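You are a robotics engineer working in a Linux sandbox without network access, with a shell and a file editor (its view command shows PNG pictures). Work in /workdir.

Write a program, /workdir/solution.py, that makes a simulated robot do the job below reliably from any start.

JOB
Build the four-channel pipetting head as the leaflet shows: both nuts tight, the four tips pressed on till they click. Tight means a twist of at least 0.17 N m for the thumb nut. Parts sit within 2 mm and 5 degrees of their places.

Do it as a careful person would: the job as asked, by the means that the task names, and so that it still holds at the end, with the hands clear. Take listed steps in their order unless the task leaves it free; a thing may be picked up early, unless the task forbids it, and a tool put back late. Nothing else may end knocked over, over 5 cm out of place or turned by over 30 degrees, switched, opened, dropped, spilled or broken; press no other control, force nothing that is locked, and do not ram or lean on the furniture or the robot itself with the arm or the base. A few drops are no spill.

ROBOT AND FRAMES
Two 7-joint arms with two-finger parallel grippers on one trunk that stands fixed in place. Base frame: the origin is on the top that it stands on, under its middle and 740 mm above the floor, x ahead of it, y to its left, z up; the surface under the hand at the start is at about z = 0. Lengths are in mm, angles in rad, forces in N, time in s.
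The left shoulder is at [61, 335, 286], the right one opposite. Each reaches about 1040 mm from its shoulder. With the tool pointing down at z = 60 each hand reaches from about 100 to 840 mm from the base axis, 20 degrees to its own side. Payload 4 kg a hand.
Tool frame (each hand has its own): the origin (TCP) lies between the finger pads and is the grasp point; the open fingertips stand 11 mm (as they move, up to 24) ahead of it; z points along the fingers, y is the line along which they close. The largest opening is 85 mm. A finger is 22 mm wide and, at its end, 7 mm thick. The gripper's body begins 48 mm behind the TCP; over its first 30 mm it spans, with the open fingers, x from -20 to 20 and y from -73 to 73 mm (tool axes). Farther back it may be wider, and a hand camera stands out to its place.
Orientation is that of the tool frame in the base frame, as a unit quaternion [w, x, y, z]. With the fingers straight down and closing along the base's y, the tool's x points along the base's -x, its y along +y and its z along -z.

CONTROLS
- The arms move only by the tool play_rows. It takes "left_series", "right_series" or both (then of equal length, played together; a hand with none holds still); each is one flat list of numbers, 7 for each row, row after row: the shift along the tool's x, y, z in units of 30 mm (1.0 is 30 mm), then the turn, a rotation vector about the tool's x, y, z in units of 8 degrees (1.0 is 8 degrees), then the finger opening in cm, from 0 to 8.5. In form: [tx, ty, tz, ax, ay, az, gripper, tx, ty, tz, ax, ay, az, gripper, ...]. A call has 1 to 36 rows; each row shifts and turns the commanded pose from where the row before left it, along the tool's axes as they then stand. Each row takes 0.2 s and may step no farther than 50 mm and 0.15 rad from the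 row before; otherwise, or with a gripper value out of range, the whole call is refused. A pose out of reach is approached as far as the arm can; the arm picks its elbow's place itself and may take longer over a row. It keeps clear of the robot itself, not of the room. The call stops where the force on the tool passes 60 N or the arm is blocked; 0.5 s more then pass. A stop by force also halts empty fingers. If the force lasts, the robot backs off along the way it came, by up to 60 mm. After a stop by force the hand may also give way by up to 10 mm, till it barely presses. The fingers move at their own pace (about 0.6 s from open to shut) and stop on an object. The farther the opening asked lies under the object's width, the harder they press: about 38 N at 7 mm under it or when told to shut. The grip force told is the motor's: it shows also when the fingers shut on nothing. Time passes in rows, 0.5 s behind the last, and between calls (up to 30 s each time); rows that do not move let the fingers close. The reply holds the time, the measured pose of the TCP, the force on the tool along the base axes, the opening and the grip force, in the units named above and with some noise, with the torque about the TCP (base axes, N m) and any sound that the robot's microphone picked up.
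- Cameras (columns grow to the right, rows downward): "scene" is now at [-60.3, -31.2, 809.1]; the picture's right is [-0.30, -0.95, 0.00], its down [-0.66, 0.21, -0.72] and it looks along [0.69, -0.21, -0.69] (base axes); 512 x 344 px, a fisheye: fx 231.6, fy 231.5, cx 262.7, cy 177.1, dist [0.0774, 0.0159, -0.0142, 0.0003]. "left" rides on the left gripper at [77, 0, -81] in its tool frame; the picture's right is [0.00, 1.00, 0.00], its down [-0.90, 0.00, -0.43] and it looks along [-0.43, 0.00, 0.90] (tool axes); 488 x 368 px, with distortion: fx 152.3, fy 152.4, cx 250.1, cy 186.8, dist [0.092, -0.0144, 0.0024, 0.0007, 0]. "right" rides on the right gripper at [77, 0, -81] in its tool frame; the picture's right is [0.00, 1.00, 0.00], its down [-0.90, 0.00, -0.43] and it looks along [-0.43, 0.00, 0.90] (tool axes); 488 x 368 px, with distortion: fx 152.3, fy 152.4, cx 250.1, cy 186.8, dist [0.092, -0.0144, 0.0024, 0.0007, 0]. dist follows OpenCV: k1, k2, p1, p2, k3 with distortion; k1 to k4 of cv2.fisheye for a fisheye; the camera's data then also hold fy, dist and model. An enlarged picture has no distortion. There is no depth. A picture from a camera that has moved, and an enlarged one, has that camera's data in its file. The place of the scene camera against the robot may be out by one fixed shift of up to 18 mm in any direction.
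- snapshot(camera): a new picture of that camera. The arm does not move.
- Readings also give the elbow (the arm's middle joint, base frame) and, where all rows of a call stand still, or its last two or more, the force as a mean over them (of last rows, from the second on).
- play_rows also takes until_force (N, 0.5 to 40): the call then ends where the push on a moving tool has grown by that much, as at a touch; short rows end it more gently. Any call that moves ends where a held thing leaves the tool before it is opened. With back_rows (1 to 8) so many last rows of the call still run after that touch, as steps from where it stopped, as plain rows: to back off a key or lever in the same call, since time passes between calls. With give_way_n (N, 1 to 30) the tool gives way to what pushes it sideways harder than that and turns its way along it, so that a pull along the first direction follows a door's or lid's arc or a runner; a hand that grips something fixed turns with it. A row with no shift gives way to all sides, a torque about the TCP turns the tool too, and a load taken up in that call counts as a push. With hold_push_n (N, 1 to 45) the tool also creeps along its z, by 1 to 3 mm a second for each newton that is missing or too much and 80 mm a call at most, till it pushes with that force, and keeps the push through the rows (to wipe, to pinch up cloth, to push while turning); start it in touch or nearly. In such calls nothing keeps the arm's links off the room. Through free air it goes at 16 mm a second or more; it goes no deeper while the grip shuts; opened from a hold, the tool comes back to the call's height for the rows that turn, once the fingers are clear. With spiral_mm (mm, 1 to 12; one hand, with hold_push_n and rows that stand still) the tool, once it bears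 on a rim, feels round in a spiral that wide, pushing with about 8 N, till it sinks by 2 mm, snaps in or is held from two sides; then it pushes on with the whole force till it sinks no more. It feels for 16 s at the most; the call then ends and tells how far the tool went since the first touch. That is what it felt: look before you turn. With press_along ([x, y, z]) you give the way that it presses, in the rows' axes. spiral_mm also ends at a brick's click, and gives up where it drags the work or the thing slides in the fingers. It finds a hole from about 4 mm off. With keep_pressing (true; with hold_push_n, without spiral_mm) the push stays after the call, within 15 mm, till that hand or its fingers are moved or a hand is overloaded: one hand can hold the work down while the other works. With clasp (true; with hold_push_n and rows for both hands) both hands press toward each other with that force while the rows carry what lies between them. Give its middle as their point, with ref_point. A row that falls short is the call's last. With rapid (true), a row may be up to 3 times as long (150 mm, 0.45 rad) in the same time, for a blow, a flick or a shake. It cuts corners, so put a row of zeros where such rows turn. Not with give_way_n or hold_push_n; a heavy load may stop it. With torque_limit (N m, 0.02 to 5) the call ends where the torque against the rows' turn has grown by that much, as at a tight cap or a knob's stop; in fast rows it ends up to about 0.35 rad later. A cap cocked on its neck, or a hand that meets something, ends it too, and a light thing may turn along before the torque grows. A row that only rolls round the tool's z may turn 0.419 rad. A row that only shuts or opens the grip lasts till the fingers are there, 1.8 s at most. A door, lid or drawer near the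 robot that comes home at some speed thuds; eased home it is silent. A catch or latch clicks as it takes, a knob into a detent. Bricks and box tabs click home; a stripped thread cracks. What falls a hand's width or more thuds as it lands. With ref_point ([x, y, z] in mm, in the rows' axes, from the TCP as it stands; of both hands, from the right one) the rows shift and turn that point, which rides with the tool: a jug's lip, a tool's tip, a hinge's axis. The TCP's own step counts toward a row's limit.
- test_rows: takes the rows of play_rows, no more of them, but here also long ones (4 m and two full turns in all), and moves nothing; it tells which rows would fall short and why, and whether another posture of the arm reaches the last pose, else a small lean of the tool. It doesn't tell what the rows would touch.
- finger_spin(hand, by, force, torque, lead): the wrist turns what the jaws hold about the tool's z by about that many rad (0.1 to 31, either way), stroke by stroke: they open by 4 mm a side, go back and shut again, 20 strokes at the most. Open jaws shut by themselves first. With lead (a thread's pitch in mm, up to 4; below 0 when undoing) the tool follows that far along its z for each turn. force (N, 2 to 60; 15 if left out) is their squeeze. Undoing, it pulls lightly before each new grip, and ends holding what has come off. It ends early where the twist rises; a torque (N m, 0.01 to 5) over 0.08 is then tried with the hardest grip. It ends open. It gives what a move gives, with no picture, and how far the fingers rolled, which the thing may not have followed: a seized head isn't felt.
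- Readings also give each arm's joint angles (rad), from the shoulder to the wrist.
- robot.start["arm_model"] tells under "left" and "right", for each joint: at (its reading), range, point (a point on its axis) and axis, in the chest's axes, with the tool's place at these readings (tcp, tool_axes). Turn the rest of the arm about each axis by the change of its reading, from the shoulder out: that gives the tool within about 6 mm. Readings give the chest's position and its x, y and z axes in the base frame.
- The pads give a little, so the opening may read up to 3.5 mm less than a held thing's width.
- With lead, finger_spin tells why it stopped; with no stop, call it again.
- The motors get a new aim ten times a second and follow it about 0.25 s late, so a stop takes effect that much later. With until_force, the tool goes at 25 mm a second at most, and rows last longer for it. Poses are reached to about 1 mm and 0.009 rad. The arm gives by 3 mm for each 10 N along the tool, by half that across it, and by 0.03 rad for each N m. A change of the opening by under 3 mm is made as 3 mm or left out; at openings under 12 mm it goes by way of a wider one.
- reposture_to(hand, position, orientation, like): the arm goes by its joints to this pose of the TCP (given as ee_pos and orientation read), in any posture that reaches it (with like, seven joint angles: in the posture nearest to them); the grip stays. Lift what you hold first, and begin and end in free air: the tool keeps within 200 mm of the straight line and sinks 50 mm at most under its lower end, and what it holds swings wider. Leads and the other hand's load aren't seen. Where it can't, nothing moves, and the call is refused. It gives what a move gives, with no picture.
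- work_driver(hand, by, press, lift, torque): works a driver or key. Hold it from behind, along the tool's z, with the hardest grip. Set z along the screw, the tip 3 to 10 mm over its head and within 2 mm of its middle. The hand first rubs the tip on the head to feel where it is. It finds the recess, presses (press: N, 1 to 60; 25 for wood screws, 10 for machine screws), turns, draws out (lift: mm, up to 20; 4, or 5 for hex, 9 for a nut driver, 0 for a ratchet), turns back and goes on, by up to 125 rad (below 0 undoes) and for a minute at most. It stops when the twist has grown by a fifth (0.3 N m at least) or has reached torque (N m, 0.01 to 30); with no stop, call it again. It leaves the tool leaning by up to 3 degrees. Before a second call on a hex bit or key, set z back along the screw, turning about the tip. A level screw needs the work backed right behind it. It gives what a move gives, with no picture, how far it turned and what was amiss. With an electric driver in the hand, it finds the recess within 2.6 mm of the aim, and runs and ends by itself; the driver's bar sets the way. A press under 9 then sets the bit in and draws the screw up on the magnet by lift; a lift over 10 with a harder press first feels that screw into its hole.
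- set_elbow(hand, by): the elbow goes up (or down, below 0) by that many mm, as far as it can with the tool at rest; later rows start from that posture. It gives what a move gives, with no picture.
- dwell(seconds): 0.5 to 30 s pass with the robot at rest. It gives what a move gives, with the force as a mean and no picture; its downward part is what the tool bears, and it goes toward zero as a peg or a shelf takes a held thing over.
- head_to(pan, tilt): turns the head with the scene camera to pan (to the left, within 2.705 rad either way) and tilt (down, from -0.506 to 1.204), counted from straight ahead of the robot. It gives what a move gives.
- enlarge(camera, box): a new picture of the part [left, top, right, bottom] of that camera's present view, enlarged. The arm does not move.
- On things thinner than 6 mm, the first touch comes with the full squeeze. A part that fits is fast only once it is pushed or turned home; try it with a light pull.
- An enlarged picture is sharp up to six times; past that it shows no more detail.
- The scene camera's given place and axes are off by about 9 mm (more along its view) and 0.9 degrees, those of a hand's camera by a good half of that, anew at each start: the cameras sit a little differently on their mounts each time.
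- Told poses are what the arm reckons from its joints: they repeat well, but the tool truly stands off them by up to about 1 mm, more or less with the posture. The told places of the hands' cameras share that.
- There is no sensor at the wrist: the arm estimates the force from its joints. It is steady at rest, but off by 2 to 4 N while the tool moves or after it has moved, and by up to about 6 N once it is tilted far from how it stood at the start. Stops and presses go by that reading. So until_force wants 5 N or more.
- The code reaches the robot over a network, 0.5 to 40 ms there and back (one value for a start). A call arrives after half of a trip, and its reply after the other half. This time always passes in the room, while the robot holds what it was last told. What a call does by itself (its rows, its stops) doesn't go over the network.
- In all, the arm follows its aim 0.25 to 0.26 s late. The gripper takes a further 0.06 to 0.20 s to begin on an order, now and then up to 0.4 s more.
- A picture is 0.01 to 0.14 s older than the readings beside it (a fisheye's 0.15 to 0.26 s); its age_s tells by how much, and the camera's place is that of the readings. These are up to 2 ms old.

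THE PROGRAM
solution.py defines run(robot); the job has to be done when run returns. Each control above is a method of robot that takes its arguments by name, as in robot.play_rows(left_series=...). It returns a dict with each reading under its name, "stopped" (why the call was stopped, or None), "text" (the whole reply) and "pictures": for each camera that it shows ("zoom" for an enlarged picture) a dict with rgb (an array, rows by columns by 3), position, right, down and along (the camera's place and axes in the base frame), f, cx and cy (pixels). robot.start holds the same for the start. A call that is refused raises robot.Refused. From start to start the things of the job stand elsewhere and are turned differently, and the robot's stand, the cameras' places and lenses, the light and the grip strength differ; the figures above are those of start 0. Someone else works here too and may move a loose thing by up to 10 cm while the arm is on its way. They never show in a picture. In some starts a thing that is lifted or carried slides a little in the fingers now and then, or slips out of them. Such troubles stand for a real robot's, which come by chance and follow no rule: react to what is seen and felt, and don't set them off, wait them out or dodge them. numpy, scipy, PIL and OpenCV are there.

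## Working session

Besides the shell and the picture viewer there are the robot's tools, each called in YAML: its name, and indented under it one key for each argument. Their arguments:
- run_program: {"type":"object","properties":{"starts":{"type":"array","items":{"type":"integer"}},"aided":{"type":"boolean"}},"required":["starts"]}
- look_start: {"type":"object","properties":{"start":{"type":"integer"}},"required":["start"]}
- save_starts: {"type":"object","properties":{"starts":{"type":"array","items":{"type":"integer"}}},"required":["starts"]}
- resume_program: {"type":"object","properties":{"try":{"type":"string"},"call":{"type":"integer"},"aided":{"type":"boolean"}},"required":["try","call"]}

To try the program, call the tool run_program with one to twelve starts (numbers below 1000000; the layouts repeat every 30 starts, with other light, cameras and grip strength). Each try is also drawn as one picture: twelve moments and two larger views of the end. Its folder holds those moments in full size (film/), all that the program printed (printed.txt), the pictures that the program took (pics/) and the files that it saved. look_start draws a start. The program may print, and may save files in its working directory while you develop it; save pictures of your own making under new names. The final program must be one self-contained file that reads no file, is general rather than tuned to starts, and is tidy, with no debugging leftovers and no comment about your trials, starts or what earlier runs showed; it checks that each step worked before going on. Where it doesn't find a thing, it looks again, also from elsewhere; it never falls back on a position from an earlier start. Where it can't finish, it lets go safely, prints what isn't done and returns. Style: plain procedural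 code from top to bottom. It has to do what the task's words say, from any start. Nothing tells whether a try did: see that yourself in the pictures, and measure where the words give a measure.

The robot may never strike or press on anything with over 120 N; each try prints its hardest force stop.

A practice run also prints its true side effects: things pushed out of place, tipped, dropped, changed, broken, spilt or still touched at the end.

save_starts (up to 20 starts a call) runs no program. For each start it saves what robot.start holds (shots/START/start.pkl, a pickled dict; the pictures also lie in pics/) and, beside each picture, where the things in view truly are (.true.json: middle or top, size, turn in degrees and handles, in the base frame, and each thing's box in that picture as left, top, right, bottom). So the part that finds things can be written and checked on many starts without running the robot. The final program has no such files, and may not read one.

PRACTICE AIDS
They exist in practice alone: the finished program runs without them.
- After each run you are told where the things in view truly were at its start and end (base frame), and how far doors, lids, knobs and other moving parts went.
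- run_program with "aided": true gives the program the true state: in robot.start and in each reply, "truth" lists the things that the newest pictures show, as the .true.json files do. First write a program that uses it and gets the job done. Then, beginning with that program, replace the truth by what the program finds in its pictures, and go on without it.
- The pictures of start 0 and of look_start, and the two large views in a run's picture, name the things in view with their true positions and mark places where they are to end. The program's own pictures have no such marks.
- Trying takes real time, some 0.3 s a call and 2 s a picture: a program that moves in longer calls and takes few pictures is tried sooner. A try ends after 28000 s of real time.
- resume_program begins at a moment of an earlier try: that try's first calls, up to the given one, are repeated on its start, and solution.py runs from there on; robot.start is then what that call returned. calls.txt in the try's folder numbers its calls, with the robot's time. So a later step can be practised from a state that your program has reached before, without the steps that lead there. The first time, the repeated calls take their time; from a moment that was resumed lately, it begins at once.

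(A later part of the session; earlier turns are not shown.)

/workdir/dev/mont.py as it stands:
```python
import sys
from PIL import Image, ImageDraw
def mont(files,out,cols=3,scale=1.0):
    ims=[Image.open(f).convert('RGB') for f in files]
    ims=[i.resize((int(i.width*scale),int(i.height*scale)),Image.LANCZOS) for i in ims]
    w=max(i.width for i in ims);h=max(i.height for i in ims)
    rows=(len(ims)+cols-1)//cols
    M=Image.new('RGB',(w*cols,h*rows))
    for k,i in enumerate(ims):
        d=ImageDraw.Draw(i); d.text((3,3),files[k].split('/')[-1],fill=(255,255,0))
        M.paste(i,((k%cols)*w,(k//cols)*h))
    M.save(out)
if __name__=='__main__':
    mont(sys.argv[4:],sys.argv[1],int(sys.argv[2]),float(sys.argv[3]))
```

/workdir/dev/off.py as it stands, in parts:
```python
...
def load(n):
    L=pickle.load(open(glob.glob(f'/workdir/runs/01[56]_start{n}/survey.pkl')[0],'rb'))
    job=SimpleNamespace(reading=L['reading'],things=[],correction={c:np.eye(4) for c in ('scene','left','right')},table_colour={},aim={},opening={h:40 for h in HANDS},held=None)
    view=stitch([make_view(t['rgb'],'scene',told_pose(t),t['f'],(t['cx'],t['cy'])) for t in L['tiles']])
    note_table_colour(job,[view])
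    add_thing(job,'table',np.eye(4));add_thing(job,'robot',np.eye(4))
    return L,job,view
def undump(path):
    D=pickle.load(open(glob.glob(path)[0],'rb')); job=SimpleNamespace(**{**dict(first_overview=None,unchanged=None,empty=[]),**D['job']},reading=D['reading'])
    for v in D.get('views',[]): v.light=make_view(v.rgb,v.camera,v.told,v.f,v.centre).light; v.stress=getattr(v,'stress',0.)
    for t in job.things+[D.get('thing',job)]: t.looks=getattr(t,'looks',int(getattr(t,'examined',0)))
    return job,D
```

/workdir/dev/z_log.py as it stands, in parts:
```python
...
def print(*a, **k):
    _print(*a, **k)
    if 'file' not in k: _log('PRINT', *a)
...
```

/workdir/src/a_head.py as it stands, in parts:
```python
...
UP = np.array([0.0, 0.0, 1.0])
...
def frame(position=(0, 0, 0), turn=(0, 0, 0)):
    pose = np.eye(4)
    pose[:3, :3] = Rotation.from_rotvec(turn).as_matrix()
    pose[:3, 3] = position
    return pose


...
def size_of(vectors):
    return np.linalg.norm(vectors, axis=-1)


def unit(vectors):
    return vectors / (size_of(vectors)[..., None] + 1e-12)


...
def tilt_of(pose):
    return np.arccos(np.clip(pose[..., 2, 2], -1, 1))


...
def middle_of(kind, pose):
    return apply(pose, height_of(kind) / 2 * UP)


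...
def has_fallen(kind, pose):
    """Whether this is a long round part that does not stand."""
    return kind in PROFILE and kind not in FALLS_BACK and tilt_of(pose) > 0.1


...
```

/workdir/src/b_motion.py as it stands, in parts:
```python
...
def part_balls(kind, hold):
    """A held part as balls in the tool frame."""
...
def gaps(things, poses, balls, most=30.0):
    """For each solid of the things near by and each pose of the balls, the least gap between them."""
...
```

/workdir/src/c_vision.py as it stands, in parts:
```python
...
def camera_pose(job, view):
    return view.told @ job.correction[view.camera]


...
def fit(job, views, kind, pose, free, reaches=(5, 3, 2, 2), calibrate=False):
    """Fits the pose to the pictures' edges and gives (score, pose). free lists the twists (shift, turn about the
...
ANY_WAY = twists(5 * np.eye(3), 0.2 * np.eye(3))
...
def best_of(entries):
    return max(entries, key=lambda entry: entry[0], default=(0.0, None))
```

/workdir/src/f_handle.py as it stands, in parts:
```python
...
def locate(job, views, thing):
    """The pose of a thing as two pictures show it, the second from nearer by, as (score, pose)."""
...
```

```bash
cd /workdir; cat dev/lg.sh; grep -v "feel\|held\|seat " runs/034_start171/log.txt | cut -c1-230 | sed -n 6,110p
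```

```text
#!/bin/bash
# lg.sh run from to
awk -v a=$2 -v b=$3 '$1+0>=a && $1+0<=b' runs/$1/log.txt | grep -v reposture | cut -c1-${4:-190}
 118.2 c69     reposture_to right 120.5 [ 0.92 -0.19  0.14  1.07  0.13  0.99 -0.07] [416.0, -38.9, 810.4]
 120.5 c84 update scene 0.45  gone [] missing [] 003_upd.jpg 83s
 156.4 c91 locate piston left 0.61 [361.57 226.23   4.  ] tilt 0.00 moved [ 0.7 -0.1  0. ] TRUE d=[ 0.57  0.23 -0.5 ] tilt 0 004_loc.jpg
 156.4 c92 grasp piston left hold [ 0.   0.  82.2] lean -0.00 tilt 0.00 roll 1.69 strain 0.29
 166.6 c100 DROP piston [345.98 117.65 169.91]
 166.6 c101     play_rows stopped: None heard: thud
 169.5 c102 PRINT Trying again: simulated slip.
 174.0 c106     reposture_to left 176.2 [ 0.09 -0.19  0.13  1.07  0.1   0.99 -0.05] [516.6, 382.9, 810.5]
 176.2 c121 update scene 0.3 masked gone [] missing [] 005_upd.jpg 6s
 176.2 c121     new piston [351.58  32.86  15.83] tilt 1.62 TRUE d=[-7.66  8.68  0.91] tilt 82
 192.7 c128 locate piston right 0.63 [360.85 183.71   4.  ] tilt 0.00 moved [-0.11 -0.52  0.  ] TRUE d=[-0.15 -0.29 -0.5 ] tilt 0 006_loc.jpg
 192.7 c129 grasp piston right hold [ 0.   0.  82.2] lean -0.00 tilt 0.00 roll 0.32 strain 0.00
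 210.6 c143     reposture_to right 212.9 [ 0.83 -0.19  0.09  1.07  0.08  0.98 -0.04] [416.4, -39.5, 810.6]
 212.9 c158 update scene 0.3 masked gone [] missing [] 008_upd.jpg 9s
 212.9 c158     new piston [245.07 -48.08   7.83] tilt 1.62 TRUE d=[-2.05  0.8  -0.09] tilt 93
 231.4 c165 locate piston left 0.61 [361.59 268.05   4.  ] tilt 0.00 moved [-0.47  0.35  0.  ] TRUE d=[-0.41  0.05 -0.5 ] tilt 0 009_loc.jpg
 231.4 c166 grasp piston left hold [ 0.   0.  82.2] lean -0.00 tilt 0.00 roll 0.38 strain 0.34
 259.4 c187 locate piston left 0.64 [359.63 142.85   4.  ] tilt 0.00 moved [-0.62  1.13  0.  ] TRUE d=[-0.37  0.85 -0.5 ] tilt 0 012_loc.jpg
 259.4 c188 grasp piston left hold [ 0.   0.  82.2] lean -0.00 tilt 0.00 roll -0.83 strain 0.13
 280.1 c202   plan piston [350.96  33.99  15.83] ('right', np.float64(4.3), False) 1s
 280.1 c202   plan piston [245.07 -48.08   7.83] ('right', np.float64(5.2), False) 3s
 288.9 c205     reposture_to left 291.2 [-0.03 -0.19  0.05  1.07  0.04  0.98 -0.02] [517.4, 382.4, 810.3]
 302.7 c214 locate piston right 0.32 [365.1   79.75  11.64] tilt 1.66 moved [-19.72   0.59  -6.1 ] TRUE d=[-28.    10.4   -5.19] tilt 82 015_loc.jpg
 302.7 c214 PRINT Trying again: the piston is not where it was.
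 308.0 c217     reposture_to right 310.3 [ 0.77 -0.19  0.05  1.06  0.04  0.99 -0.02] [416.5, -39.1, 810.2]
 310.3 c232 update scene 0.3 masked gone [] missing [] 016_upd.jpg 6s
 310.3 c232     new piston [356.33  32.98   7.83] tilt 1.62 TRUE d=[-3.05  8.77 -7.09] tilt 82
 310.3 c232   plan piston [245.07 -48.08   7.83] ('right', np.float64(5.2), False) 3s
 310.3 c232   plan piston [356.33  32.98   7.83] ('right', np.float64(7.4), False) 1s
 330.7 c239 locate piston right 0.56 [248.12 -47.78   8.21] tilt 1.62 moved [2.75 0.34 0.19] TRUE d=[0.7  1.14 0.1 ] tilt 93 017_loc.jpg
 330.7 c239   plan piston [248.12 -47.78   8.21] ('right', np.float64(5.3), False) 3s
 330.7 c240 grasp piston right hold [-62.     0.    22.25] lean -1.57 tilt 0.05 roll 0.32 strain 0.17
 353.1 c254 set_down piston [ 206.17 -110.72    6.87] 1.57
 353.1 c254   plan piston [359.08  33.32   7.83] ('right', np.float64(7.4), False) 1s
 353.1 c254   plan piston [ 206.17 -110.72    6.87] ('right', np.float64(4.1), False) 1s
 360.1 c261 locate piston right 0.57 [ 206.92 -110.5     7.51] tilt 1.61 moved [ 0.22  0.18 -1.16] TRUE d=[ 0.39  0.96 -0.17] tilt 93 020_loc.jpg
 360.1 c261   plan piston [ 206.92 -110.5     7.51] ('right', np.float64(5.3), False) 1s
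 360.1 c262 grasp piston right hold [-50.25   0.    55.04] lean -1.05 tilt 0.56 roll 0.18 strain 0.00
 384.0 c276 set_down piston [229.33 129.74   0.03] 0.00
 389.9 c283 locate piston right 0.60 [229.83 128.44  -0.  ] tilt 0.00 moved [ 0.34 -1.4  -0.03] TRUE d=[ 0.83 -0.56 -0.5 ] tilt 0 023_loc.jpg
 389.9 c284 grasp piston right hold [ 0.   0.  82.2] lean -0.00 tilt 0.00 roll 1.73 strain 0.03
 411.2 c298   plan piston [359.08  33.32   7.83] ('right', np.float64(6.6), False) 1s
 418.9 c305 locate piston right 0.42 [370.77  81.11  11.69] tilt 1.66 moved [-21.93   1.82   1.93] TRUE d=[-22.22  10.93  -5.16] tilt 82 026_loc.jpg
 418.9 c305   plan piston [370.77  81.11  11.69] ('right', np.float64(6.4), False) 15s
 418.9 c306 grasp piston right hold [22.    0.   22.22] lean 1.57 tilt 0.41 roll -1.20 strain 0.00
 444.1 c311 PRINT Trying again: the fingers did not get round the piston.
 447.7 c314     reposture_to right 450.0 [ 0.8  -0.19  0.07  1.07  0.05  0.98 -0.03] [416.6, -39.2, 810.5]
 450.0 c329 update scene 0.3 masked gone [] missing [] 027_upd.jpg 10s
 450.0 c329     new piston [344.38  29.97  41.82] tilt 2.05 TRUE d=[-10.89   4.78   9.68] tilt 81
 450.0 c329   plan piston [344.38  29.97  41.82] ('right', np.float64(4.3), False) 3s
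 472.9 c336 locate piston right 0.42 [347.96 100.22   7.11] tilt 1.58 moved [ 11.4   -7.53 -15.87] TRUE d=[ 0.52 -2.76 -6.18] tilt 81 028_loc.jpg
 472.9 c336   plan piston [347.96 100.22   7.11] None 15s
 472.9 c336   plan piston [347.96 100.22   7.11] None 17s
 472.9 c336 NUDGE piston [347.96 100.22   7.11]
 506.9 c339     reposture_to right 509.1 [ 0.75 -0.19  0.05  1.07  0.02  0.98 -0.01] [417.0, -39.0, 810.0]
 528.1 c348     reposture_to left 530.4 [-0.05 -0.19  0.04  1.07  0.03  0.98 -0.02] [517.0, 382.3, 810.2]
 530.4 c363 update scene 0.3 masked gone [] missing [] 029_upd.jpg 8s
 530.4 c363     new piston [353.37  32.58  15.83] tilt 1.62 TRUE d=[-4.77 11.83  0.91] tilt 81
 530.4 c363   plan piston [353.37  32.58  15.83] ('left', np.float64(4.2), False) 1s
 551.1 c370 locate piston left 0.45 [362.77  69.83   6.99] tilt 1.57 moved [ 15.68 -45.44  -6.99] TRUE d=[ 10.91 -33.61  -6.08] tilt 81 030_loc.jpg
 551.1 c370   plan piston [362.77  69.83   6.99] None 17s
 551.1 c370   plan piston [362.77  69.83   6.99] None 15s
 551.1 c370 NUDGE piston [362.77  69.83   6.99]
 586.1 c373     reposture_to left 588.4 [-0.06 -0.19  0.04  1.06  0.03  0.99 -0.02] [516.9, 382.6, 810.2]
 607.7 c382     reposture_to right 610.0 [ 0.72 -0.19  0.02  1.06  0.02  0.99 -0.01] [416.6, -39.0, 810.2]
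 610.0 c397 update scene 0.3 masked gone [] missing [] 031_upd.jpg 9s
 610.0 c397     new piston [350.7   32.07  15.83] tilt 1.62 TRUE d=[-3.82 11.53  0.91] tilt 81
 610.0 c397   plan piston [350.7   32.07  15.83] ('left', np.float64(3.8), False) 1s
 633.2 c406 locate piston left 0.26 [361.38  86.08  13.2 ] tilt 1.63 moved [ 12.92 -28.83  -3.32] TRUE d=[  9.1  -17.31  -2.4 ] tilt 81 032_loc.jpg
 633.2 c406 PRINT Trying again: the piston is not where it was.
 639.3 c409     reposture_to left 641.6 [ 0.04 -0.19  0.1   1.06  0.08  0.99 -0.05] [516.5, 382.2, 810.3]
 641.6 c424 update scene 0.3 masked gone [] missing [] 033_upd.jpg 8s
 641.6 c424     new piston [353.59  32.56  15.83] tilt 1.62 TRUE d=[-4.77 11.78  0.91] tilt 81
 641.6 c424   plan piston [353.59  32.56  15.83] ('right', np.float64(4.2), False) 1s
 663.5 c433 locate piston right 0.25 [359.19  87.36  15.02] tilt 1.66 moved [ 15.22 -27.44  -2.41] TRUE d=[ 10.46 -15.66  -1.5 ] tilt 81 034_loc.jpg
 663.5 c433 PRINT Trying again: the piston is not where it was.
 668.9 c436     reposture_to right 671.4 [ 0.89 -0.19  0.13  1.07  0.1   0.99 -0.05] [416.1, -39.5, 810.3]
 671.4 c451 update scene 0.3 masked gone [] missing ['piston'] 035_upd.jpg 10s
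 687.2 c454 update right 0.3 masked gone [] missing [] 036_upd.jpg 5s
 687.2 c454     new piston [363.85  71.78  15.83] tilt 1.62 TRUE d=[ 10.92 -31.67   0.91] tilt 81
 687.2 c454   plan piston [363.85  71.78  15.83] ('right', np.float64(8.0), False) 4s
 701.7 c461 locate piston right 0.63 [345.5  102.56   7.  ] tilt 1.56 moved [-13.22  31.19  -6.64] TRUE d=[-2.3  -0.48 -5.73] tilt 81 037_loc.jpg
 701.7 c461   plan piston [345.5  102.56   7.  ] ('right', np.float64(6.8), False) 16s
 723.4 c468 locate piston right 0.55 [348.24 102.56   7.  ] tilt 1.54 moved [ 1.79 -0.11  1.  ] TRUE d=[-0.52 -0.59 -4.73] tilt 81 038_loc.jpg
 723.4 c468   plan piston [348.24 102.56   7.  ] ('right', np.float64(6.7), False) 16s
 723.4 c469 grasp piston right hold [18.    0.   22.22] lean 1.57 tilt 0.03 roll 0.70 strain 0.00
 749.6 c475 PRINT Trying again: the fingers did not get round the piston.
 753.6 c478     reposture_to right 756.0 [ 0.9  -0.19  0.13  1.07  0.11  0.98 -0.06] [416.8, -39.1, 810.1]
 756.0 c493 update scene 0.3 masked gone [] missing ['piston'] 039_upd.jpg 8s
 774.1 c496 update right 0.3 masked gone [] missing [] 040_upd.jpg 3s
 774.1 c496     new piston [359.08 206.22  53.82] tilt 2.05 TRUE d=[  3.99 181.03  21.68] tilt 81
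 774.1 c496   plan piston [359.08 206.22  53.82] ('left', np.float64(6.9), False) 0s
 782.2 c499     reposture_to right 784.5 [ 0.87 -0.19  0.11  1.07  0.1   0.98 -0.06] [416.4, -39.2, 810.2]
 797.7 c509 locate piston left 0.24 [383.31 278.84  19.03] tilt 1.57 moved [ 26.47  -5.67 -15.73] TRUE d=[ 30.47 175.36   5.95] tilt 81 041_loc.jpg
 797.7 c509 PRINT Trying again: the piston is not where it was.
 803.4 c512     reposture_to left 805.7 [ 0.   -0.19  0.07  1.07  0.05  0.98 -0.03] [517.5, 382.9, 810.1]
 805.7 c527 update scene 0.3 masked gone [] missing ['piston'] 042_upd.jpg 9s
 823.0 c530 update right 0.3 masked gone [] missing [] 043_upd.jpg 0s
 823.0 c530     new piston [360.53 185.19   4.  ] tilt 0.00 TRUE d=[  6.53 123.19  32.5 ] tilt 81
 827.3 c537 locate piston right 0.12 [360.03 137.03   4.71] tilt 1.61 moved [ 13.93  -9.28 -42.36] TRUE d=[ 20.46 113.91  -9.86] tilt 81 044_loc.jpg
 827.3 c537 PRINT Trying again: the piston is not where it was.
 831.1 c540     reposture_to right 833.4 [ 0.88 -0.19  0.12  1.07  0.1   0.99 -0.06] [417.0, -38.8, 810.1]
 833.4 c555 update scene 0.3 masked gone [] missing ['piston'] 045_upd.jpg 8s
 850.0 c558 update right 0.3 masked gone [] missing [] 046_upd.jpg 0s
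 850.0 c558     new piston [361.98 183.71   4.  ] tilt 0.00 TRUE d=[  7.98 121.71  32.5 ] tilt 81
```

```bash
cd /workdir && awk '/DROP nut/{f=1} f' runs/034_start155/log.txt | grep -v "feel\|held\|seat " | cut -c1-200 | head -60
```

```text
 911.1 c513 DROP nut [330.63 -21.09 180.7 ]
 914.0 c515 PRINT Trying again: simulated slip.
 918.3 c519     reposture_to right 920.6 [ 0.84 -0.19  0.11  1.07  0.1   0.98 -0.06] [425.4, -51.3, 810.4]
 920.6 c534 update scene 0.3 masked gone [] missing ['nut'] 052_upd.jpg 0s
 935.7 c540 update right 0.3 masked gone [] missing [] 054_upd.jpg 0s
 935.7 c540     new nut [111.64  22.43   5.75] tilt 0.50 
 935.7 c540   plan nut [111.64  22.43   5.75] ('right', np.float64(2.6), False) 2s
 943.6 c547 locate nut right 0.03 [102.79  26.76   9.94] tilt 0.98 moved [-12.07   6.07   1.97]  055_loc.jpg
 943.6 c547 PRINT Trying again: the thumb nut is not where it was.
 948.1 c550     reposture_to right 950.4 [ 0.87 -0.19  0.13  1.07  0.1   0.99 -0.05] [425.4, -51.1, 810.5]
 950.4 c565 update scene 0.3 masked gone [] missing ['nut'] 056_upd.jpg 0s
 961.6 c570 update right 0.3 masked gone [] missing ['nut'] 057_upd.jpg 0s
 963.7 c573 update right 0.3 masked gone [] missing ['nut'] 058_upd.jpg 0s
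 968.3 c576 update right 0.3 masked gone [] missing ['nut'] 059_upd.jpg 0s
 971.2 c579 update right 0.3 masked gone [] missing ['nut'] 060_upd.jpg 0s
 971.2 c581     play_rows stopped: stopped in row 22 (right hand): the arm was blocked (forearm on something outside); the commanded pose is now the measured one
 976.4 c581   MOVEFAIL right at [ 100.9 -181.8  370.8] goal [  17.32 -453.    219.1 ] [ 0.14 -0.06  1.64] [ 1.52 -0.41 -0.04  1.96  0.14  1.58 -1.2 ] ["right joints allow a turn about the tool's z of:
 980.2 c584 update right 0.3 masked gone [] missing ['nut'] 061_upd.jpg 0s
 980.2 c585     test_rows right hand would fall short: row 21 (row 21: the arm would meet the robot's body; short by 8.0 mm and 0.035 rad; another posture of the arm reaches the last pose)
 995.3 c591 update right 0.3 masked gone [] missing ['nut'] 062_upd.jpg 0s
1004.5 c595 update right 0.3 masked gone [] missing ['nut'] 063_upd.jpg 0s
1008.2 c598 update right 0.3 masked gone [] missing ['nut'] 064_upd.jpg 0s
1013.3 c601 update right 0.3 masked gone [] missing ['nut'] 065_upd.jpg 0s
1013.3 c602     set_elbow right 1015.7 [ 1.02  0.73 -0.35  1.11  0.24  1.33  0.63] [271.7, 204.5, 219.3]
1019.3 c605 update right 0.3 masked gone [] missing ['nut'] 066_upd.jpg 0s
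1027.2 c608 update right 0.3 masked gone [] missing ['nut'] 067_upd.jpg 0s
1030.4 c611     reposture_to right 1032.6 [ 0.84 -0.19  0.11  1.07  0.1   0.99 -0.06] [425.6, -51.1, 810.2]
1042.0 c615 update left 0.3 masked gone [] missing ['nut'] 068_upd.jpg 0s
1049.3 c618 update left 0.3 masked gone [] missing ['nut'] 069_upd.jpg 0s
1053.2 c621 update left 0.3 masked gone [] missing ['nut'] 070_upd.jpg 0s
1058.5 c624 update left 0.3 masked gone [] missing ['nut'] 071_upd.jpg 0s
1065.0 c627 update left 0.3 masked gone [] missing ['nut'] 072_upd.jpg 0s
1068.2 c630 update left 0.3 masked gone [] missing ['nut'] 073_upd.jpg 0s
1075.5 c633 update left 0.3 masked gone [] missing ['nut'] 074_upd.jpg 0s
1080.0 c636     reposture_to left 1082.2 [ 0.02 -0.19  0.01  1.06 -0.    0.99  0.  ] [519.9, 325.3, 810.1]
1091.9 c641 update right 0.3 masked gone [] missing ['nut'] 075_upd.jpg 0s
1095.8 c644     reposture_to right 1098.1 [ 0.82 -0.19  0.1   1.06  0.09  0.99 -0.05] [425.9, -50.9, 810.1]
1104.7 c647 update left 0.3 masked gone [] missing ['nut'] 076_upd.jpg 0s
1104.7 c647 update scene 0.45  gone [] missing ['nut'] 077_upd.jpg 1s
1114.9 c652 update left 0.45  gone [] missing ['nut'] 078_upd.jpg 0s
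1121.0 c655 update left 0.45  gone [] missing ['nut'] 079_upd.jpg 0s
1124.8 c658 update left 0.45  gone [] missing ['nut'] 080_upd.jpg 0s
1129.5 c661 update left 0.45  gone [] missing ['nut'] 081_upd.jpg 0s
1136.8 c664 update left 0.45  gone [] missing ['nut'] 082_upd.jpg 0s
1136.8 c665     set_elbow left 1139.5 [ 1.03  0.63 -0.21  1.73 -0.73  0.68  0.72] [115.3, -225.4, 154.3]
1144.7 c668 update left 0.45  gone [] missing ['nut'] 083_upd.jpg 0s
1152.6 c671 update left 0.45  gone [] missing ['nut'] 084_upd.jpg 0s
1167.0 c675 update left 0.45  gone [] missing ['nut'] 085_upd.jpg 0s
1173.1 c678 update left 0.45  gone [] missing ['nut'] 086_upd.jpg 0s
1179.6 c681 update left 0.45  gone [] missing ['nut'] 087_upd.jpg 0s
1186.5 c684 update left 0.45  gone [] missing ['nut'] 088_upd.jpg 0s
1192.9 c687 update left 0.45  gone [] missing ['nut'] 089_upd.jpg 0s
1200.6 c690 update left 0.45  gone [] missing ['nut'] 090_upd.jpg 0s
1204.7 c693 update left 0.45  gone [] missing ['nut'] 091_upd.jpg 0s
1209.0 c696 update left 0.45  gone [] missing ['nut'] 092_upd.jpg 0s
1216.5 c699 update left 0.45  gone [] missing ['nut'] 093_upd.jpg 0s
1219.7 c702 update left 0.45  gone [] missing ['nut'] 094_upd.jpg 0s
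1226.2 c705 update left 0.45  gone [] missing ['nut'] 095_upd.jpg 0s
1228.9 c708     reposture_to left 1231.2 [ 0.1  -0.19  0.05  1.06  0.05  0.99 -0.02] [519.8, 324.9, 810.3]
1240.3 c712 update right 0.45  gone [] missing ['nut'] 096_upd.jpg 0s
```

```bash
cd /workdir && R=runs/034_start155/dbg; python3 dev/mont.py /tmp/m1.jpg 2 0.5 $R/052_upd.jpg $R/054_upd.jpg $R/055_loc.jpg $R/053*.jpg; R=runs/034_start171/dbg; python3 dev/mont.py /tmp/m2.jpg 2 0.5 $R/015_loc.jpg $R/026_loc.jpg $R/028_loc.jpg $R/030_loc.jpg $R/037_loc.jpg $R/038_loc.jpg; grep -n "c58[01] " runs/034_start155/log.txt | cut -c1-600; grep "c51[0-5] " runs/034_start155/log.txt | cut -c1-300
```

```text
144: 971.2 c581     play_rows stopped: stopped in row 22 (right hand): the arm was blocked (forearm on something outside); the commanded pose is now the measured one
145: 976.4 c581   MOVEFAIL right at [ 100.9 -181.8  370.8] goal [  17.32 -453.    219.1 ] [ 0.14 -0.06  1.64] [ 1.52 -0.41 -0.04  1.96  0.14  1.58 -1.2 ] ["right joints allow a turn about the tool's z of: [3.84, -5.236]", 'the right forearm leant on something, up to 20 N', 'stops so far: 1', 'stopped in row 22 (right hand): the arm was blocked (forearm on something outside); the commanded pose is now the measured one']
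 911.1 c513 DROP nut [330.63 -21.09 180.7 ]
 914.0 c515 PRINT Trying again: simulated slip.
```

View /tmp/m1.jpg

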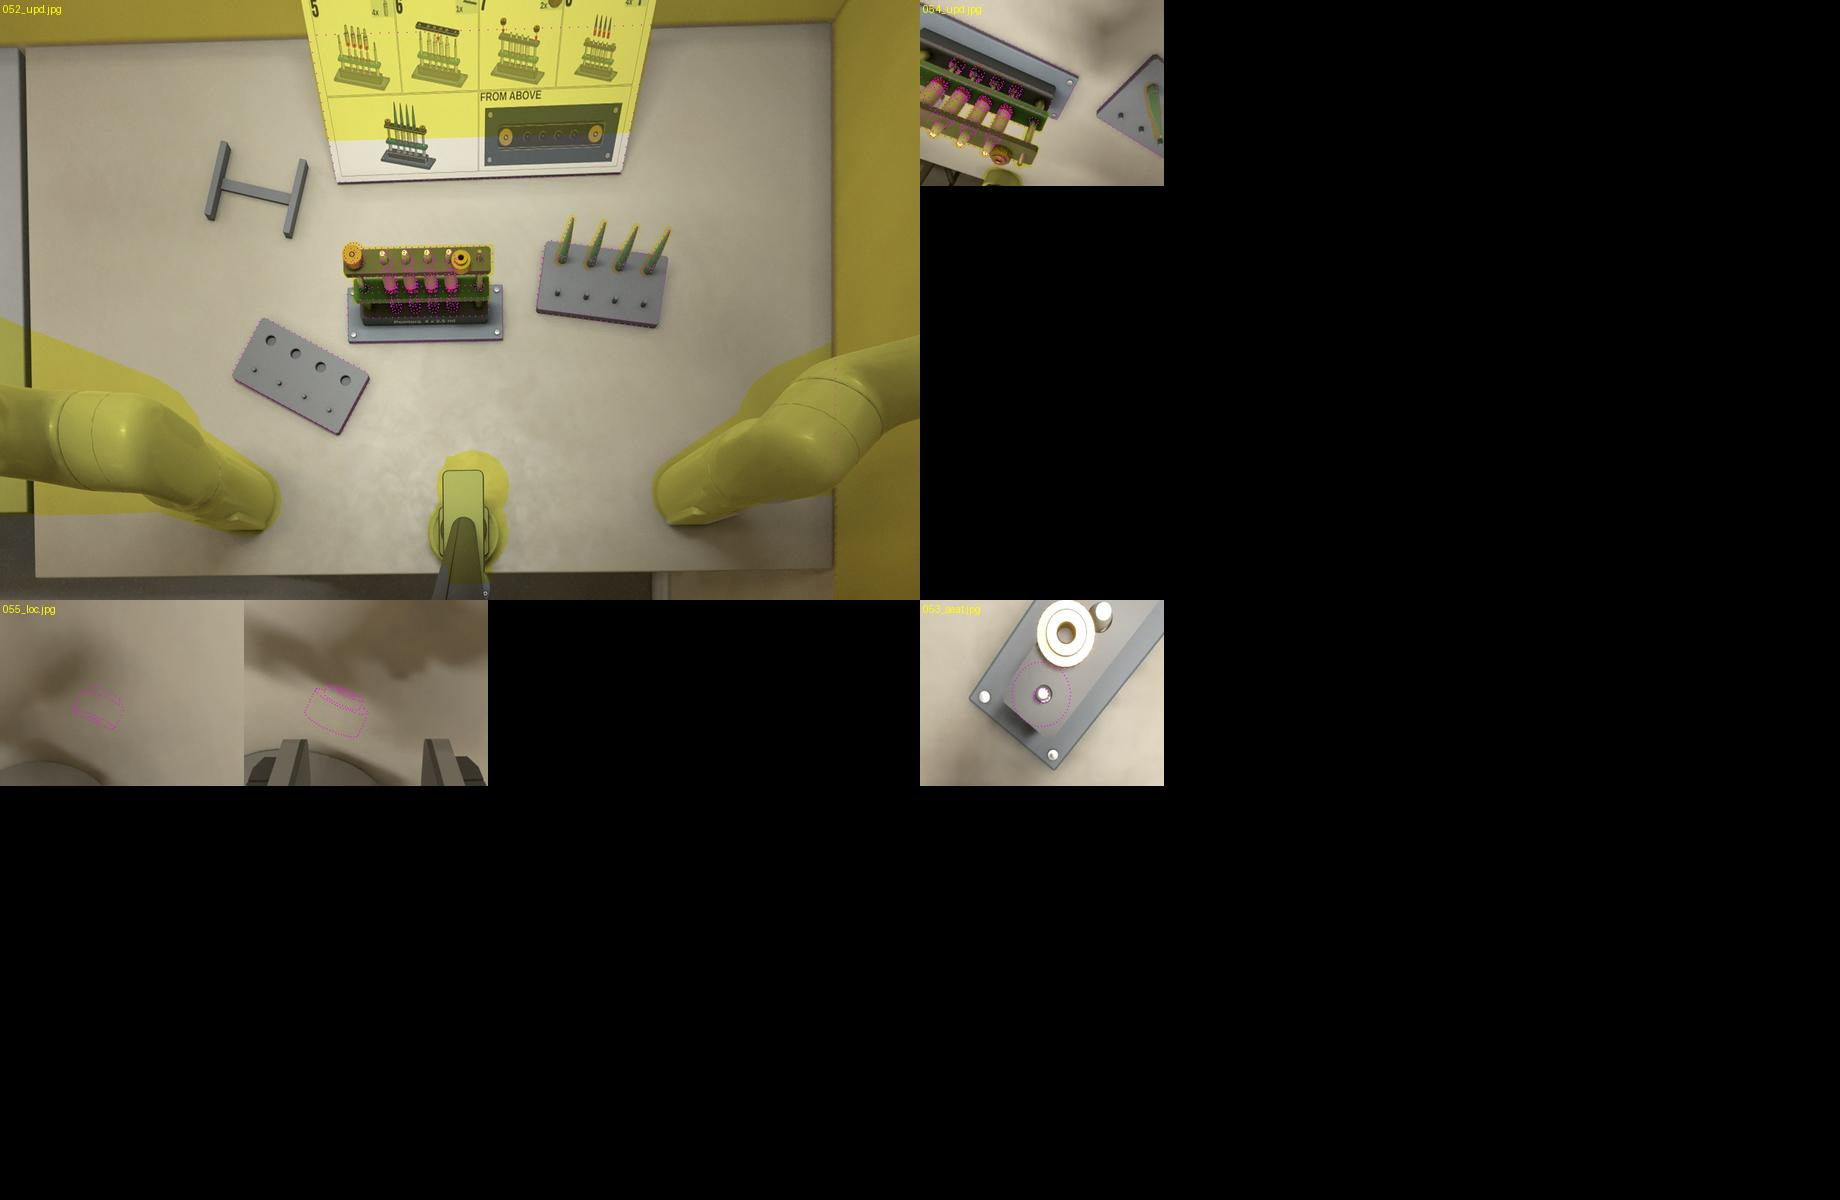

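View /tmp/m2.jpg

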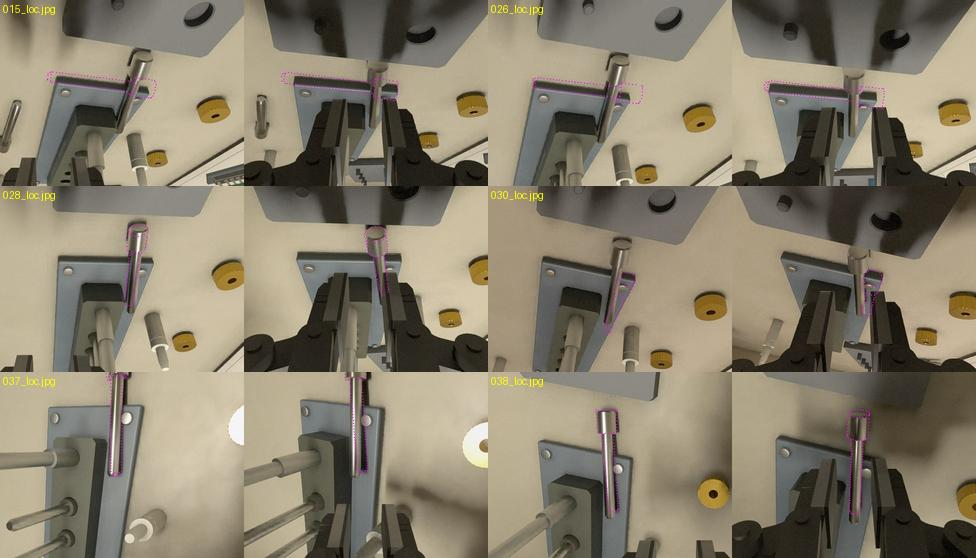

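```bash
cd /workdir && grep -h "MOVEFAIL\|blocked\|leant" runs/03[1-4]*/log.txt | cut -c1-420; echo; grep -B8 -A6 "cannot be put" runs/034_start173/log.txt | cut -c1-220; echo; grep -B6 -A6 "did not get round" runs/034_start174/log.txt | cut -c1-220; echo; grep -B6 -A4 "no hand can" runs/034_start158/log.txt | cut -c1-260
```

```text
 378.6 c266   MOVEFAIL right at [314.6  31.9 203.1] goal [330.3   -2.79 179.8 ] [0.   0.01 0.12] [ 0.7   0.45 -0.36  1.67  0.17  1.05  0.34] ["right joints allow a turn about the tool's z of: [4.712, -3.665]", 'heard: thud', 'stopped in row 16 (right hand): the held thing left the tool; the commanded pose is now the measured one']
 526.3 c376   MOVEFAIL right at [162.  130.7 121.8] goal [448.02  68.64  50.56] [ 0.72 -0.55 -1.53] [ 1.33  0.7  -0.16  1.5   0.25  1.13 -0.87] ["right joints allow a turn about the tool's z of: [2.618, -4.538]", 'stopped in row 10 (right hand): the held thing left the tool; the commanded pose is now the measured one']
 636.5 c429   MOVEFAIL right at [ 633.9 -352.1   67.9] goal [ 633.62 -352.35   67.2 ] [-0. -0. -0.] [-0.02  0.86  0.04  1.33 -0.03  0.95  0.26] ["right joints allow a turn about the tool's z of: [4.014, -3.491]", 'stopped in row 6 (right hand): the held thing left the tool; the commanded pose is now the measured one']
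 742.0 c510   MOVEFAIL right at [ 498.6 -274.6  212.6] goal [ 364.93 -180.9   196.1 ] [-0.  -0.   0.5] [ 0.17  0.41  0.07  1.67 -0.04  1.07 -1.37] ["right joints allow a turn about the tool's z of: [2.793, -5.585]", 'heard: thud, thud', 'stopped in row 12 (right hand): the held thing left the tool; the commanded pose is now the measured one']
 838.5 c566   MOVEFAIL right at [ 446.8 -141.5  121. ] goal [422.99 -62.18  56.89] [-0.   -0.    0.97] [ 0.16  0.56 -0.42  1.83  0.31  0.82  0.65] ["right joints allow a turn about the tool's z of: [5.061, -3.142]", 'stopped in row 22 (right hand): the held thing left the tool; the commanded pose is now the measured one']
 431.8 c237   MOVEFAIL left at [ 230.4 -186.9  147.1] goal [ 230.24 -186.77  122.8 ] [ 0. -0. -0.] [ 0.94  0.77 -0.57  1.37  0.43  1.13 -0.  ] ["left joints allow a turn about the tool's z of: [3.491, -4.014]", 'heard: thud', 'stopped in row 6 (left hand): the held thing left the tool; the commanded pose is now the measured one']
 294.8 c195   MOVEFAIL left at [330.6 -45.7 175.5] goal [330.1  -45.8  174.59] [-0.01  0.    0.  ] [ 0.9   0.5  -0.07  1.65  0.04  1.    0.59] ["left joints allow a turn about the tool's z of: [3.491, -4.712]", 'stopped in row 8 (left hand): the held thing left the tool; the commanded pose is now the measured one']
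 451.0 c344   MOVEFAIL right at [339.  -46.2 181.3] goal [330.18 -43.81 178.7 ] [-0.03  0.01  0.04] [ 0.7   0.35 -0.14  1.88  0.08  0.89  0.67] ["right joints allow a turn about the tool's z of: [5.061, -3.491]"]
 462.1 c351   MOVEFAIL right at [ 511.6 -461.4   47.2] goal [ 506.77 -468.98   49.79] [ 0.02 -0.02 -0.04] [-0.18  0.72  0.15  1.74 -0.12  0.71  1.42] ["right joints allow a turn about the tool's z of: [5.411, -2.618]"]
 971.2 c581     play_rows stopped: stopped in row 22 (right hand): the arm was blocked (forearm on something outside); the commanded pose is now the measured one
 976.4 c581   MOVEFAIL right at [ 100.9 -181.8  370.8] goal [  17.32 -453.    219.1 ] [ 0.14 -0.06  1.64] [ 1.52 -0.41 -0.04  1.96  0.14  1.58 -1.2 ] ["right joints allow a turn about the tool's z of: [3.84, -5.236]", 'the right forearm leant on something, up to 20 N', 'stops so far: 1', 'stopped in row 22 (right hand): the arm was blocked (forearm on something outside); the commanded pose is now the measured one']
 409.1 c270   MOVEFAIL left at [ 436.2 -148.   198.7] goal [ 500.18 -425.17  102.23] [ 0.06  0.06 -1.76] [ 0.58  0.52 -0.18  1.92 -1.54  0.3   0.3 ] ["left joints allow a turn about the tool's z of: [5.585, -3.316]", 'heard: thud', 'stopped in row 24 (left hand): the held thing left the tool; the commanded pose is now the measured one']
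 477.6 c313   MOVEFAIL right at [ 308.5 -117.2  192.5] goal [368.84 121.32  62.3 ] [-0.04 -1.15 -1.76] [ 0.78  0.76  0.13  1.43 -0.05  1.75 -0.02] ["right joints allow a turn about the tool's z of: [3.84, -4.014]", 'heard: thud', 'stopped in row 8 (right hand): the held thing left the tool; the commanded pose is now the measured one']
 316.6 c226   MOVEFAIL right at [304.   52.4 190.2] goal [279.93  54.84 178.  ] [-0.    0.   -0.03] [ 0.97  0.46 -0.05  1.66  0.03  1.02  0.56] ["right joints allow a turn about the tool's z of: [4.712, -3.491]", 'heard: thud', 'stopped in row 10 (right hand): the held thing left the tool; the commanded pose is now the measured one']
1684.1 c925     play_rows stopped: stopped in row 21 (right hand): the arm was blocked (forearm on something outside); the commanded pose is now the measured one
1688.9 c925   MOVEFAIL right at [  60.  -184.5  376.6] goal [ -22.66 -448.37  222.39] [ 0.12 -0.01  1.18] [ 1.28 -0.42 -0.33  1.93  0.05  1.62 -0.59] ["right joints allow a turn about the tool's z of: [4.189, -4.538]", 'the right forearm leant on something, up to 39 N', 'stops so far: 1', 'stopped in row 21 (right hand): the arm was blocked (forearm on something outside); the commanded pose is now the measured one']
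 206.6 c139   MOVEFAIL right at [330.9  -3.8 138.7] goal [329.96  -3.94 122.7 ] [-0.    0.   -0.01] [ 0.87  0.47 -0.    1.84  0.    0.83  0.51] ["right joints allow a turn about the tool's z of: [4.712, -3.665]", 'stopped in row 7 (right hand): the held thing left the tool; the commanded pose is now the measured one']
1338.2 c779   MOVEFAIL left at [279.8  -5.7 229.5] goal [ 486.15 -456.77   96.63] [-0.02 -1.24  0.86] [ 1.18  0.53 -0.05  1.51  0.32  1.46 -0.02] ["left joints allow a turn about the tool's z of: [3.665, -3.665]", 'heard: thud', 'stopped in row 12 (left hand): the held thing left the tool; the commanded pose is now the measured one']
1381.2 c814   MOVEFAIL right at [236.8 196.7 134. ] goal [205.09 -38.96  53.76] [-0.04  0.   -0.14] [ 1.28  0.93 -0.06  1.    0.15  1.48  0.36] ["right joints allow a turn about the tool's z of: [3.84, -2.967]", 'stopped in row 6 (right hand): the held thing left the tool; the commanded pose is now the measured one']

 477.4 c324   feel 9  off [0.23 0.22 0.  ] F [-2.2, 0.7, 1.0] 
 484.4 c330   held 1 0.53 0.54 d [ 0.    0.13 -0.63] dlean 0.000 open 16.0 TRUE d=[ 0.65 -0.1   0.19] tilt 0 033_held.jpg
 490.1 c332   feel 9  off [-1.05  0.23  2.5 ] F [-2.1, 2.5, 7.4] foot 70.0
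 494.4 c335 seat ring 0.30 [-0.13  0.2   0.16] TRUE d=[ 0.64 -0.99 -0.5 ] tilt 0 034_seat.jpg real 894
 499.8 c338     reposture_to left 502.1 [-0.01 -0.19  0.01  1.07 -0.01  0.99  0.01] [520.1, 332.4, 810.0]
 510.6 c345 locate ring right 0.62 [115.74  27.42   0.  ] tilt 0.00 moved [1.48 0.62 0.  ] TRUE d=[ 0.74 -0.58 -0.5 ] tilt 0 035_loc.jpg
 510.6 c346 grasp ring right hold [ 5.11  0.   26.56] lean 0.25 tilt 0.25 roll -0.14 strain 0.00
 515.8 c349   feel 9  off [ 1.14 -0.41 -0.3 ] F [-0.4, 0.6, 2.2] 
 519.0 c351 PRINT Trying again: the seal ring cannot be put there as it is held.
 526.0 c356   held 1 0.55 0.56 d [-0.03  0.5  -0.16] dlean 0.000 open 15.7 TRUE d=[-0.02 -0.55 -0.2 ] tilt 0 036_held.jpg
 529.1 c358   feel 8  off [ 0.45 -0.02 -0.3 ] F [-1.0, -1.0, 2.3] foot 2.0
 532.9 c361 seat ring 0.67 [0.4  0.38 0.3 ] TRUE d=[-0.21 -0.55 -0.5 ] tilt 0 037_seat.jpg real 955
 532.9 c361 set_down ring [330.79 -45.55   0.  ] 0.00
 537.5 c368 locate ring right 0.73 [331.1  -45.39   0.  ] tilt 0.00 moved [0.31 0.16 0.  ] TRUE d=[ 0.1  -0.39 -0.5 ] tilt 0 038_loc.jpg
 537.5 c369 grasp ring right hold [ 0.   0.  25.5] lean -0.00 tilt 0.00 roll 0.37 strain 0.44

 335.4 c232   feel 9 touch off [0.18 0.07 2.1 ] F [0.2, -0.7, 0.8] foot 69.6
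 339.0 c235 seat ring 0.44 [0.41 0.44 0.12] TRUE d=[-0.48 -0.86 -0.5 ] tilt 0 024_seat.jpg real 617
 342.9 c238     reposture_to right 345.2 [ 0.1  -0.19  0.01  1.07  0.01  0.98 -0.01] [518.6, -292.0, 810.5]
 354.2 c245 locate ring left 0.81 [193.51 -84.52   0.  ] tilt 0.00 moved [0.24 0.34 0.  ] TRUE d=[-0.49  0.48 -0.5 ] tilt 0 025_loc.jpg
 354.2 c246 grasp ring left hold [ 0.   0.  25.5] lean -0.00 tilt 0.00 roll 0.67 strain 0.18
 358.4 c249   feel 9  off [-0.01 -0.38 -0.2 ] F [-0.6, 0.2, 0.9] 
 363.5 c252 PRINT Trying again: the fingers did not get round the seal ring.
 367.5 c255     reposture_to left 369.7 [ 0.56 -0.18  0.02  1.06  0.01  0.99 -0.  ] [455.4, 93.9, 809.4]
 369.7 c270 update scene 0.3 masked gone [] missing [] 026_upd.jpg 0s
 369.7 c270     new ring [166.36 -21.21   0.  ] tilt 0.00 TRUE d=[-45.64 -17.21  -0.5 ] tilt 0
 380.9 c277 locate ring left 0.81 [211.94  -3.62   0.  ] tilt 0.00 moved [0.04 0.48 0.  ] TRUE d=[-0.06  0.38 -0.5 ] tilt 0 027_loc.jpg
 380.9 c278 grasp ring left hold [ 0.   0.  25.5] lean -0.00 tilt 0.00 roll 1.14 strain 0.61
 385.1 c281   feel 9  off [ 0.46 -0.18  0.2 ] F [1.6, 0.2, 1.1] 

1474.8 c919   feel 12  off [-0.54  0.91  0.15] F [0.0, 0.1, -0.6] 
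1480.5 c923     reposture_to right 1482.7 [ 0.68 -0.19  0.01  1.06 -0.01  0.99  0.  ] [417.6, -40.7, 810.2]
1482.7 c938 update scene 0.3 masked gone [] missing [] 083_upd.jpg 1s
1482.7 c938     new nut [394.86 125.99   0.  ] tilt 0.00 
1496.0 c947 locate nut right 0.62 [396.93 126.76  14.16] tilt 3.13 moved [2.09 0.86 0.17]  084_loc.jpg
1496.0 c947   plan nut [396.93 126.76  14.16] ('right', np.float64(7.2), False) 4s
1505.8 c950 PRINT Trying again: no hand can get there.
1505.8 c950   plan nut [396.93 126.76  14.16] None 4s
1505.8 c950 NUDGE nut [396.93 126.76  14.16]
1517.3 c953     reposture_to right 1519.7 [ 0.92 -0.19  0.14  1.07  0.13  0.99 -0.08] [418.0, -40.2, 810.4]
1532.1 c958   feel 8  off [ 0.57 -0.82 -0.64] F [-0.5, -0.5, 1.6] 
```

```bash
cd /workdir && cat > dev/e28.py <<'EOF'
exec(open('dev/off.py').read())
for n in ('015','026','028','030','032','034','037','038'):
    job,D=undump(f'runs/034_start171/dbg/{n}_loc.pkl'); V=D['views']; th=D['thing']
    tr=min((t for t in D['truth'] if t['name']=='piston'),key=lambda t:size_of(np.array(t['centre'])-middle_of('piston',th.pose)))
    c=np.array(tr['centre'])
    best=best_of(fit(job,V,'piston',frame(c,yaw*UP)@frame(turn=(0,np.radians(tr['tilt']),0))@frame(-41.5*UP),ANY_WAY) for yaw in np.arange(-2.0,-1.1,.04))
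    s,p=locate(job,V,th)
    fixed=[t for t in job.things if not t.seen_by or t.kind=='rack']
    pen=lambda p: gaps(fixed,p[None],part_balls('piston',np.eye(4))).min()
    d=unit(camera_pose(job,V[0])[:3,3]-c)-unit(camera_pose(job,V[1])[:3,3]-c)
    print(n,'true %.2f'%best[0],middle_of('piston',best[1])-c,'%.2f pen %.1f'%(tilt_of(best[1]),pen(best[1])),'| got %.2f'%s,middle_of('piston',p)-c,'%.2f pen %.1f'%(tilt_of(p),pen(p)),'parallax %.2f across %.2f'%(size_of(d),size_of(np.cross(d,best[1][:3,2]))))
EOF
python3 dev/e28.py
```

```text
015 true 0.48 [ 0.61 -0.57 -0.71] 1.44 pen -0.1 | got 0.32 [-28.    10.4   -5.19] 1.66 pen -0.7 parallax 0.34 across 0.29
026 true 0.53 [ 0.95 -1.65 -1.7 ] 1.42 pen -1.2 | got 0.42 [-22.22  10.93  -5.16] 1.66 pen -2.8 parallax 0.36 across 0.29
028 true 0.55 [ 0.62 -0.95 -0.49] 1.42 pen 0.0 | got 0.42 [ 0.52 -2.76 -6.18] 1.58 pen -5.4 parallax 0.35 across 0.29
030 true 0.52 [ 0.37 -0.31  0.42] 1.41 pen 0.9 | got 0.45 [ 10.91 -33.61  -6.08] 1.57 pen -8.0 parallax 0.36 across 0.30
032 true 0.56 [-0.02 -1.34 -0.59] 1.40 pen -0.6 | got 0.26 [  9.1  -17.31  -2.4 ] 1.63 pen -3.8 parallax 0.36 across 0.27
034 true 0.54 [ 0.53 -1.05  0.18] 1.42 pen 0.7 | got 0.25 [ 10.46 -15.66  -1.5 ] 1.66 pen -3.7 parallax 0.33 across 0.29
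037 true 0.65 [-0.14 -0.6   0.54] 1.42 pen 1.0 | got 0.63 [-2.3  -0.48 -5.73] 1.56 pen -4.7 parallax 0.32 across 0.26
038 true 0.63 [ 0.34 -0.61  0.73] 1.39 pen 0.6 | got 0.55 [-0.52 -0.59 -4.73] 1.54 pen -3.8 parallax 0.39 across 0.25
```

```bash
cd /workdir && cat > dev/e29.py <<'EOF'
exec(open('dev/off.py').read())
NM={'piston':'piston','cylinder':'cylinder','tip':'pipette tip'}
if not os.path.exists('/tmp/fallen.pkl'):
    L=[]
    for p in sorted(glob.glob('runs/0[23]*/dbg/*_loc.pkl')):
        try: D=pickle.load(open(p,'rb'))
        except Exception: continue
        th=D['thing']
        if th.kind not in NM or not has_fallen(th.kind,th.pose) or not D['truth']: continue
        m=middle_of(th.kind,th.pose)
        c=[t for t in D['truth'] if t['name']==NM[th.kind] and size_of(m-t['centre'])<50 and (t.get('tilt') or 0)>8]
        L.append((p,np.array(c[0]['centre']) if c else None))
    pickle.dump(L,open('/tmp/fallen.pkl','wb'))
L=pickle.load(open('/tmp/fallen.pkl','rb'))
if len(sys.argv)>2: exec(open(sys.argv[2]).read())
out={};T=0
for p,c in L:
    job,D=undump(p); th=D['thing']; t=time.time()
    s,pose=locate(job,D['views'],th); T+=time.time()-t
    out[p]=(s,None if c is None else size_of(middle_of(th.kind,pose)-c),th.kind,tilt_of(pose))
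pickle.dump(out,open(f'/tmp/res_{sys.argv[1]}.pkl','wb'))
real=[v for v in out.values() if v[1] is not None]; ghost=[v for v in out.values() if v[1] is None]
print(sys.argv[1],'real',len(real),'good',sum(v[1]<2.8 and v[0]>.35 for v in real),'wrong accepted',sum(v[1]>=2.8 and v[0]>.35 for v in real),'ghosts',len(ghost),'accepted',sum(v[0]>.35 for v in ghost),'t %.1f'%(T/len(L)))
for p,v in out.items():
    if (v[1] is None and v[0]>.35) or (v[1] is not None and not (v[1]<2.8 and v[0]>.35)): print('  ',p[5:],v[2],'%.2f'%v[0],v[1] and round(v[1],1),'%.2f'%v[3])
EOF
time python3 dev/e29.py base
```

```text
base real 84 good 64 wrong accepted 14 ghosts 14 accepted 5 t 1.4
   028_start42/dbg/076_loc.pkl tip 0.76 None 1.59
   028_start47/dbg/045_loc.pkl piston 0.46 3.2 1.64
   030_start71/dbg/019_loc.pkl piston 0.39 74.4 1.58
   030_start71/dbg/021_loc.pkl piston 0.36 81.1 1.59
   030_start71/dbg/034_loc.pkl piston 0.37 85.4 1.08
   030_start71/dbg/036_loc.pkl piston 0.38 76.4 1.60
   030_start71/dbg/038_loc.pkl piston 0.32 4.9 2.08
   030_start71/dbg/049_loc.pkl piston 0.26 45.4 1.49
   030_start72/dbg/047_loc.pkl cylinder 0.51 3.0 1.67
   030_start73/dbg/031_loc.pkl piston 0.31 21.6 2.09
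   030_start75/dbg/074_loc.pkl cylinder 0.35 None 1.49
   034_start158/dbg/016_loc.pkl piston 0.43 3.0 1.61
   034_start158/dbg/023_loc.pkl piston 0.41 3.9 1.62
   034_start158/dbg/109_loc.pkl tip 0.64 None 1.57
   034_start158/dbg/112_loc.pkl tip 0.64 None 1.61
   034_start158/dbg/115_loc.pkl tip 0.74 None 1.63
   034_start171/dbg/015_loc.pkl piston 0.32 30.3 1.66
   034_start171/dbg/026_loc.pkl piston 0.42 25.3 1.66
   034_start171/dbg/028_loc.pkl piston 0.42 6.8 1.58
   034_start171/dbg/030_loc.pkl piston 0.45 35.9 1.57
   034_start171/dbg/032_loc.pkl piston 0.26 19.7 1.63
   034_start171/dbg/034_loc.pkl piston 0.25 18.9 1.66
   034_start171/dbg/037_loc.pkl piston 0.63 6.2 1.56
   034_start171/dbg/038_loc.pkl piston 0.55 4.8 1.54
   034_start171/dbg/082_loc.pkl piston 0.40 6.8 1.53
real	2m15.487s
user	2m13.702s
sys	0m1.243s
```

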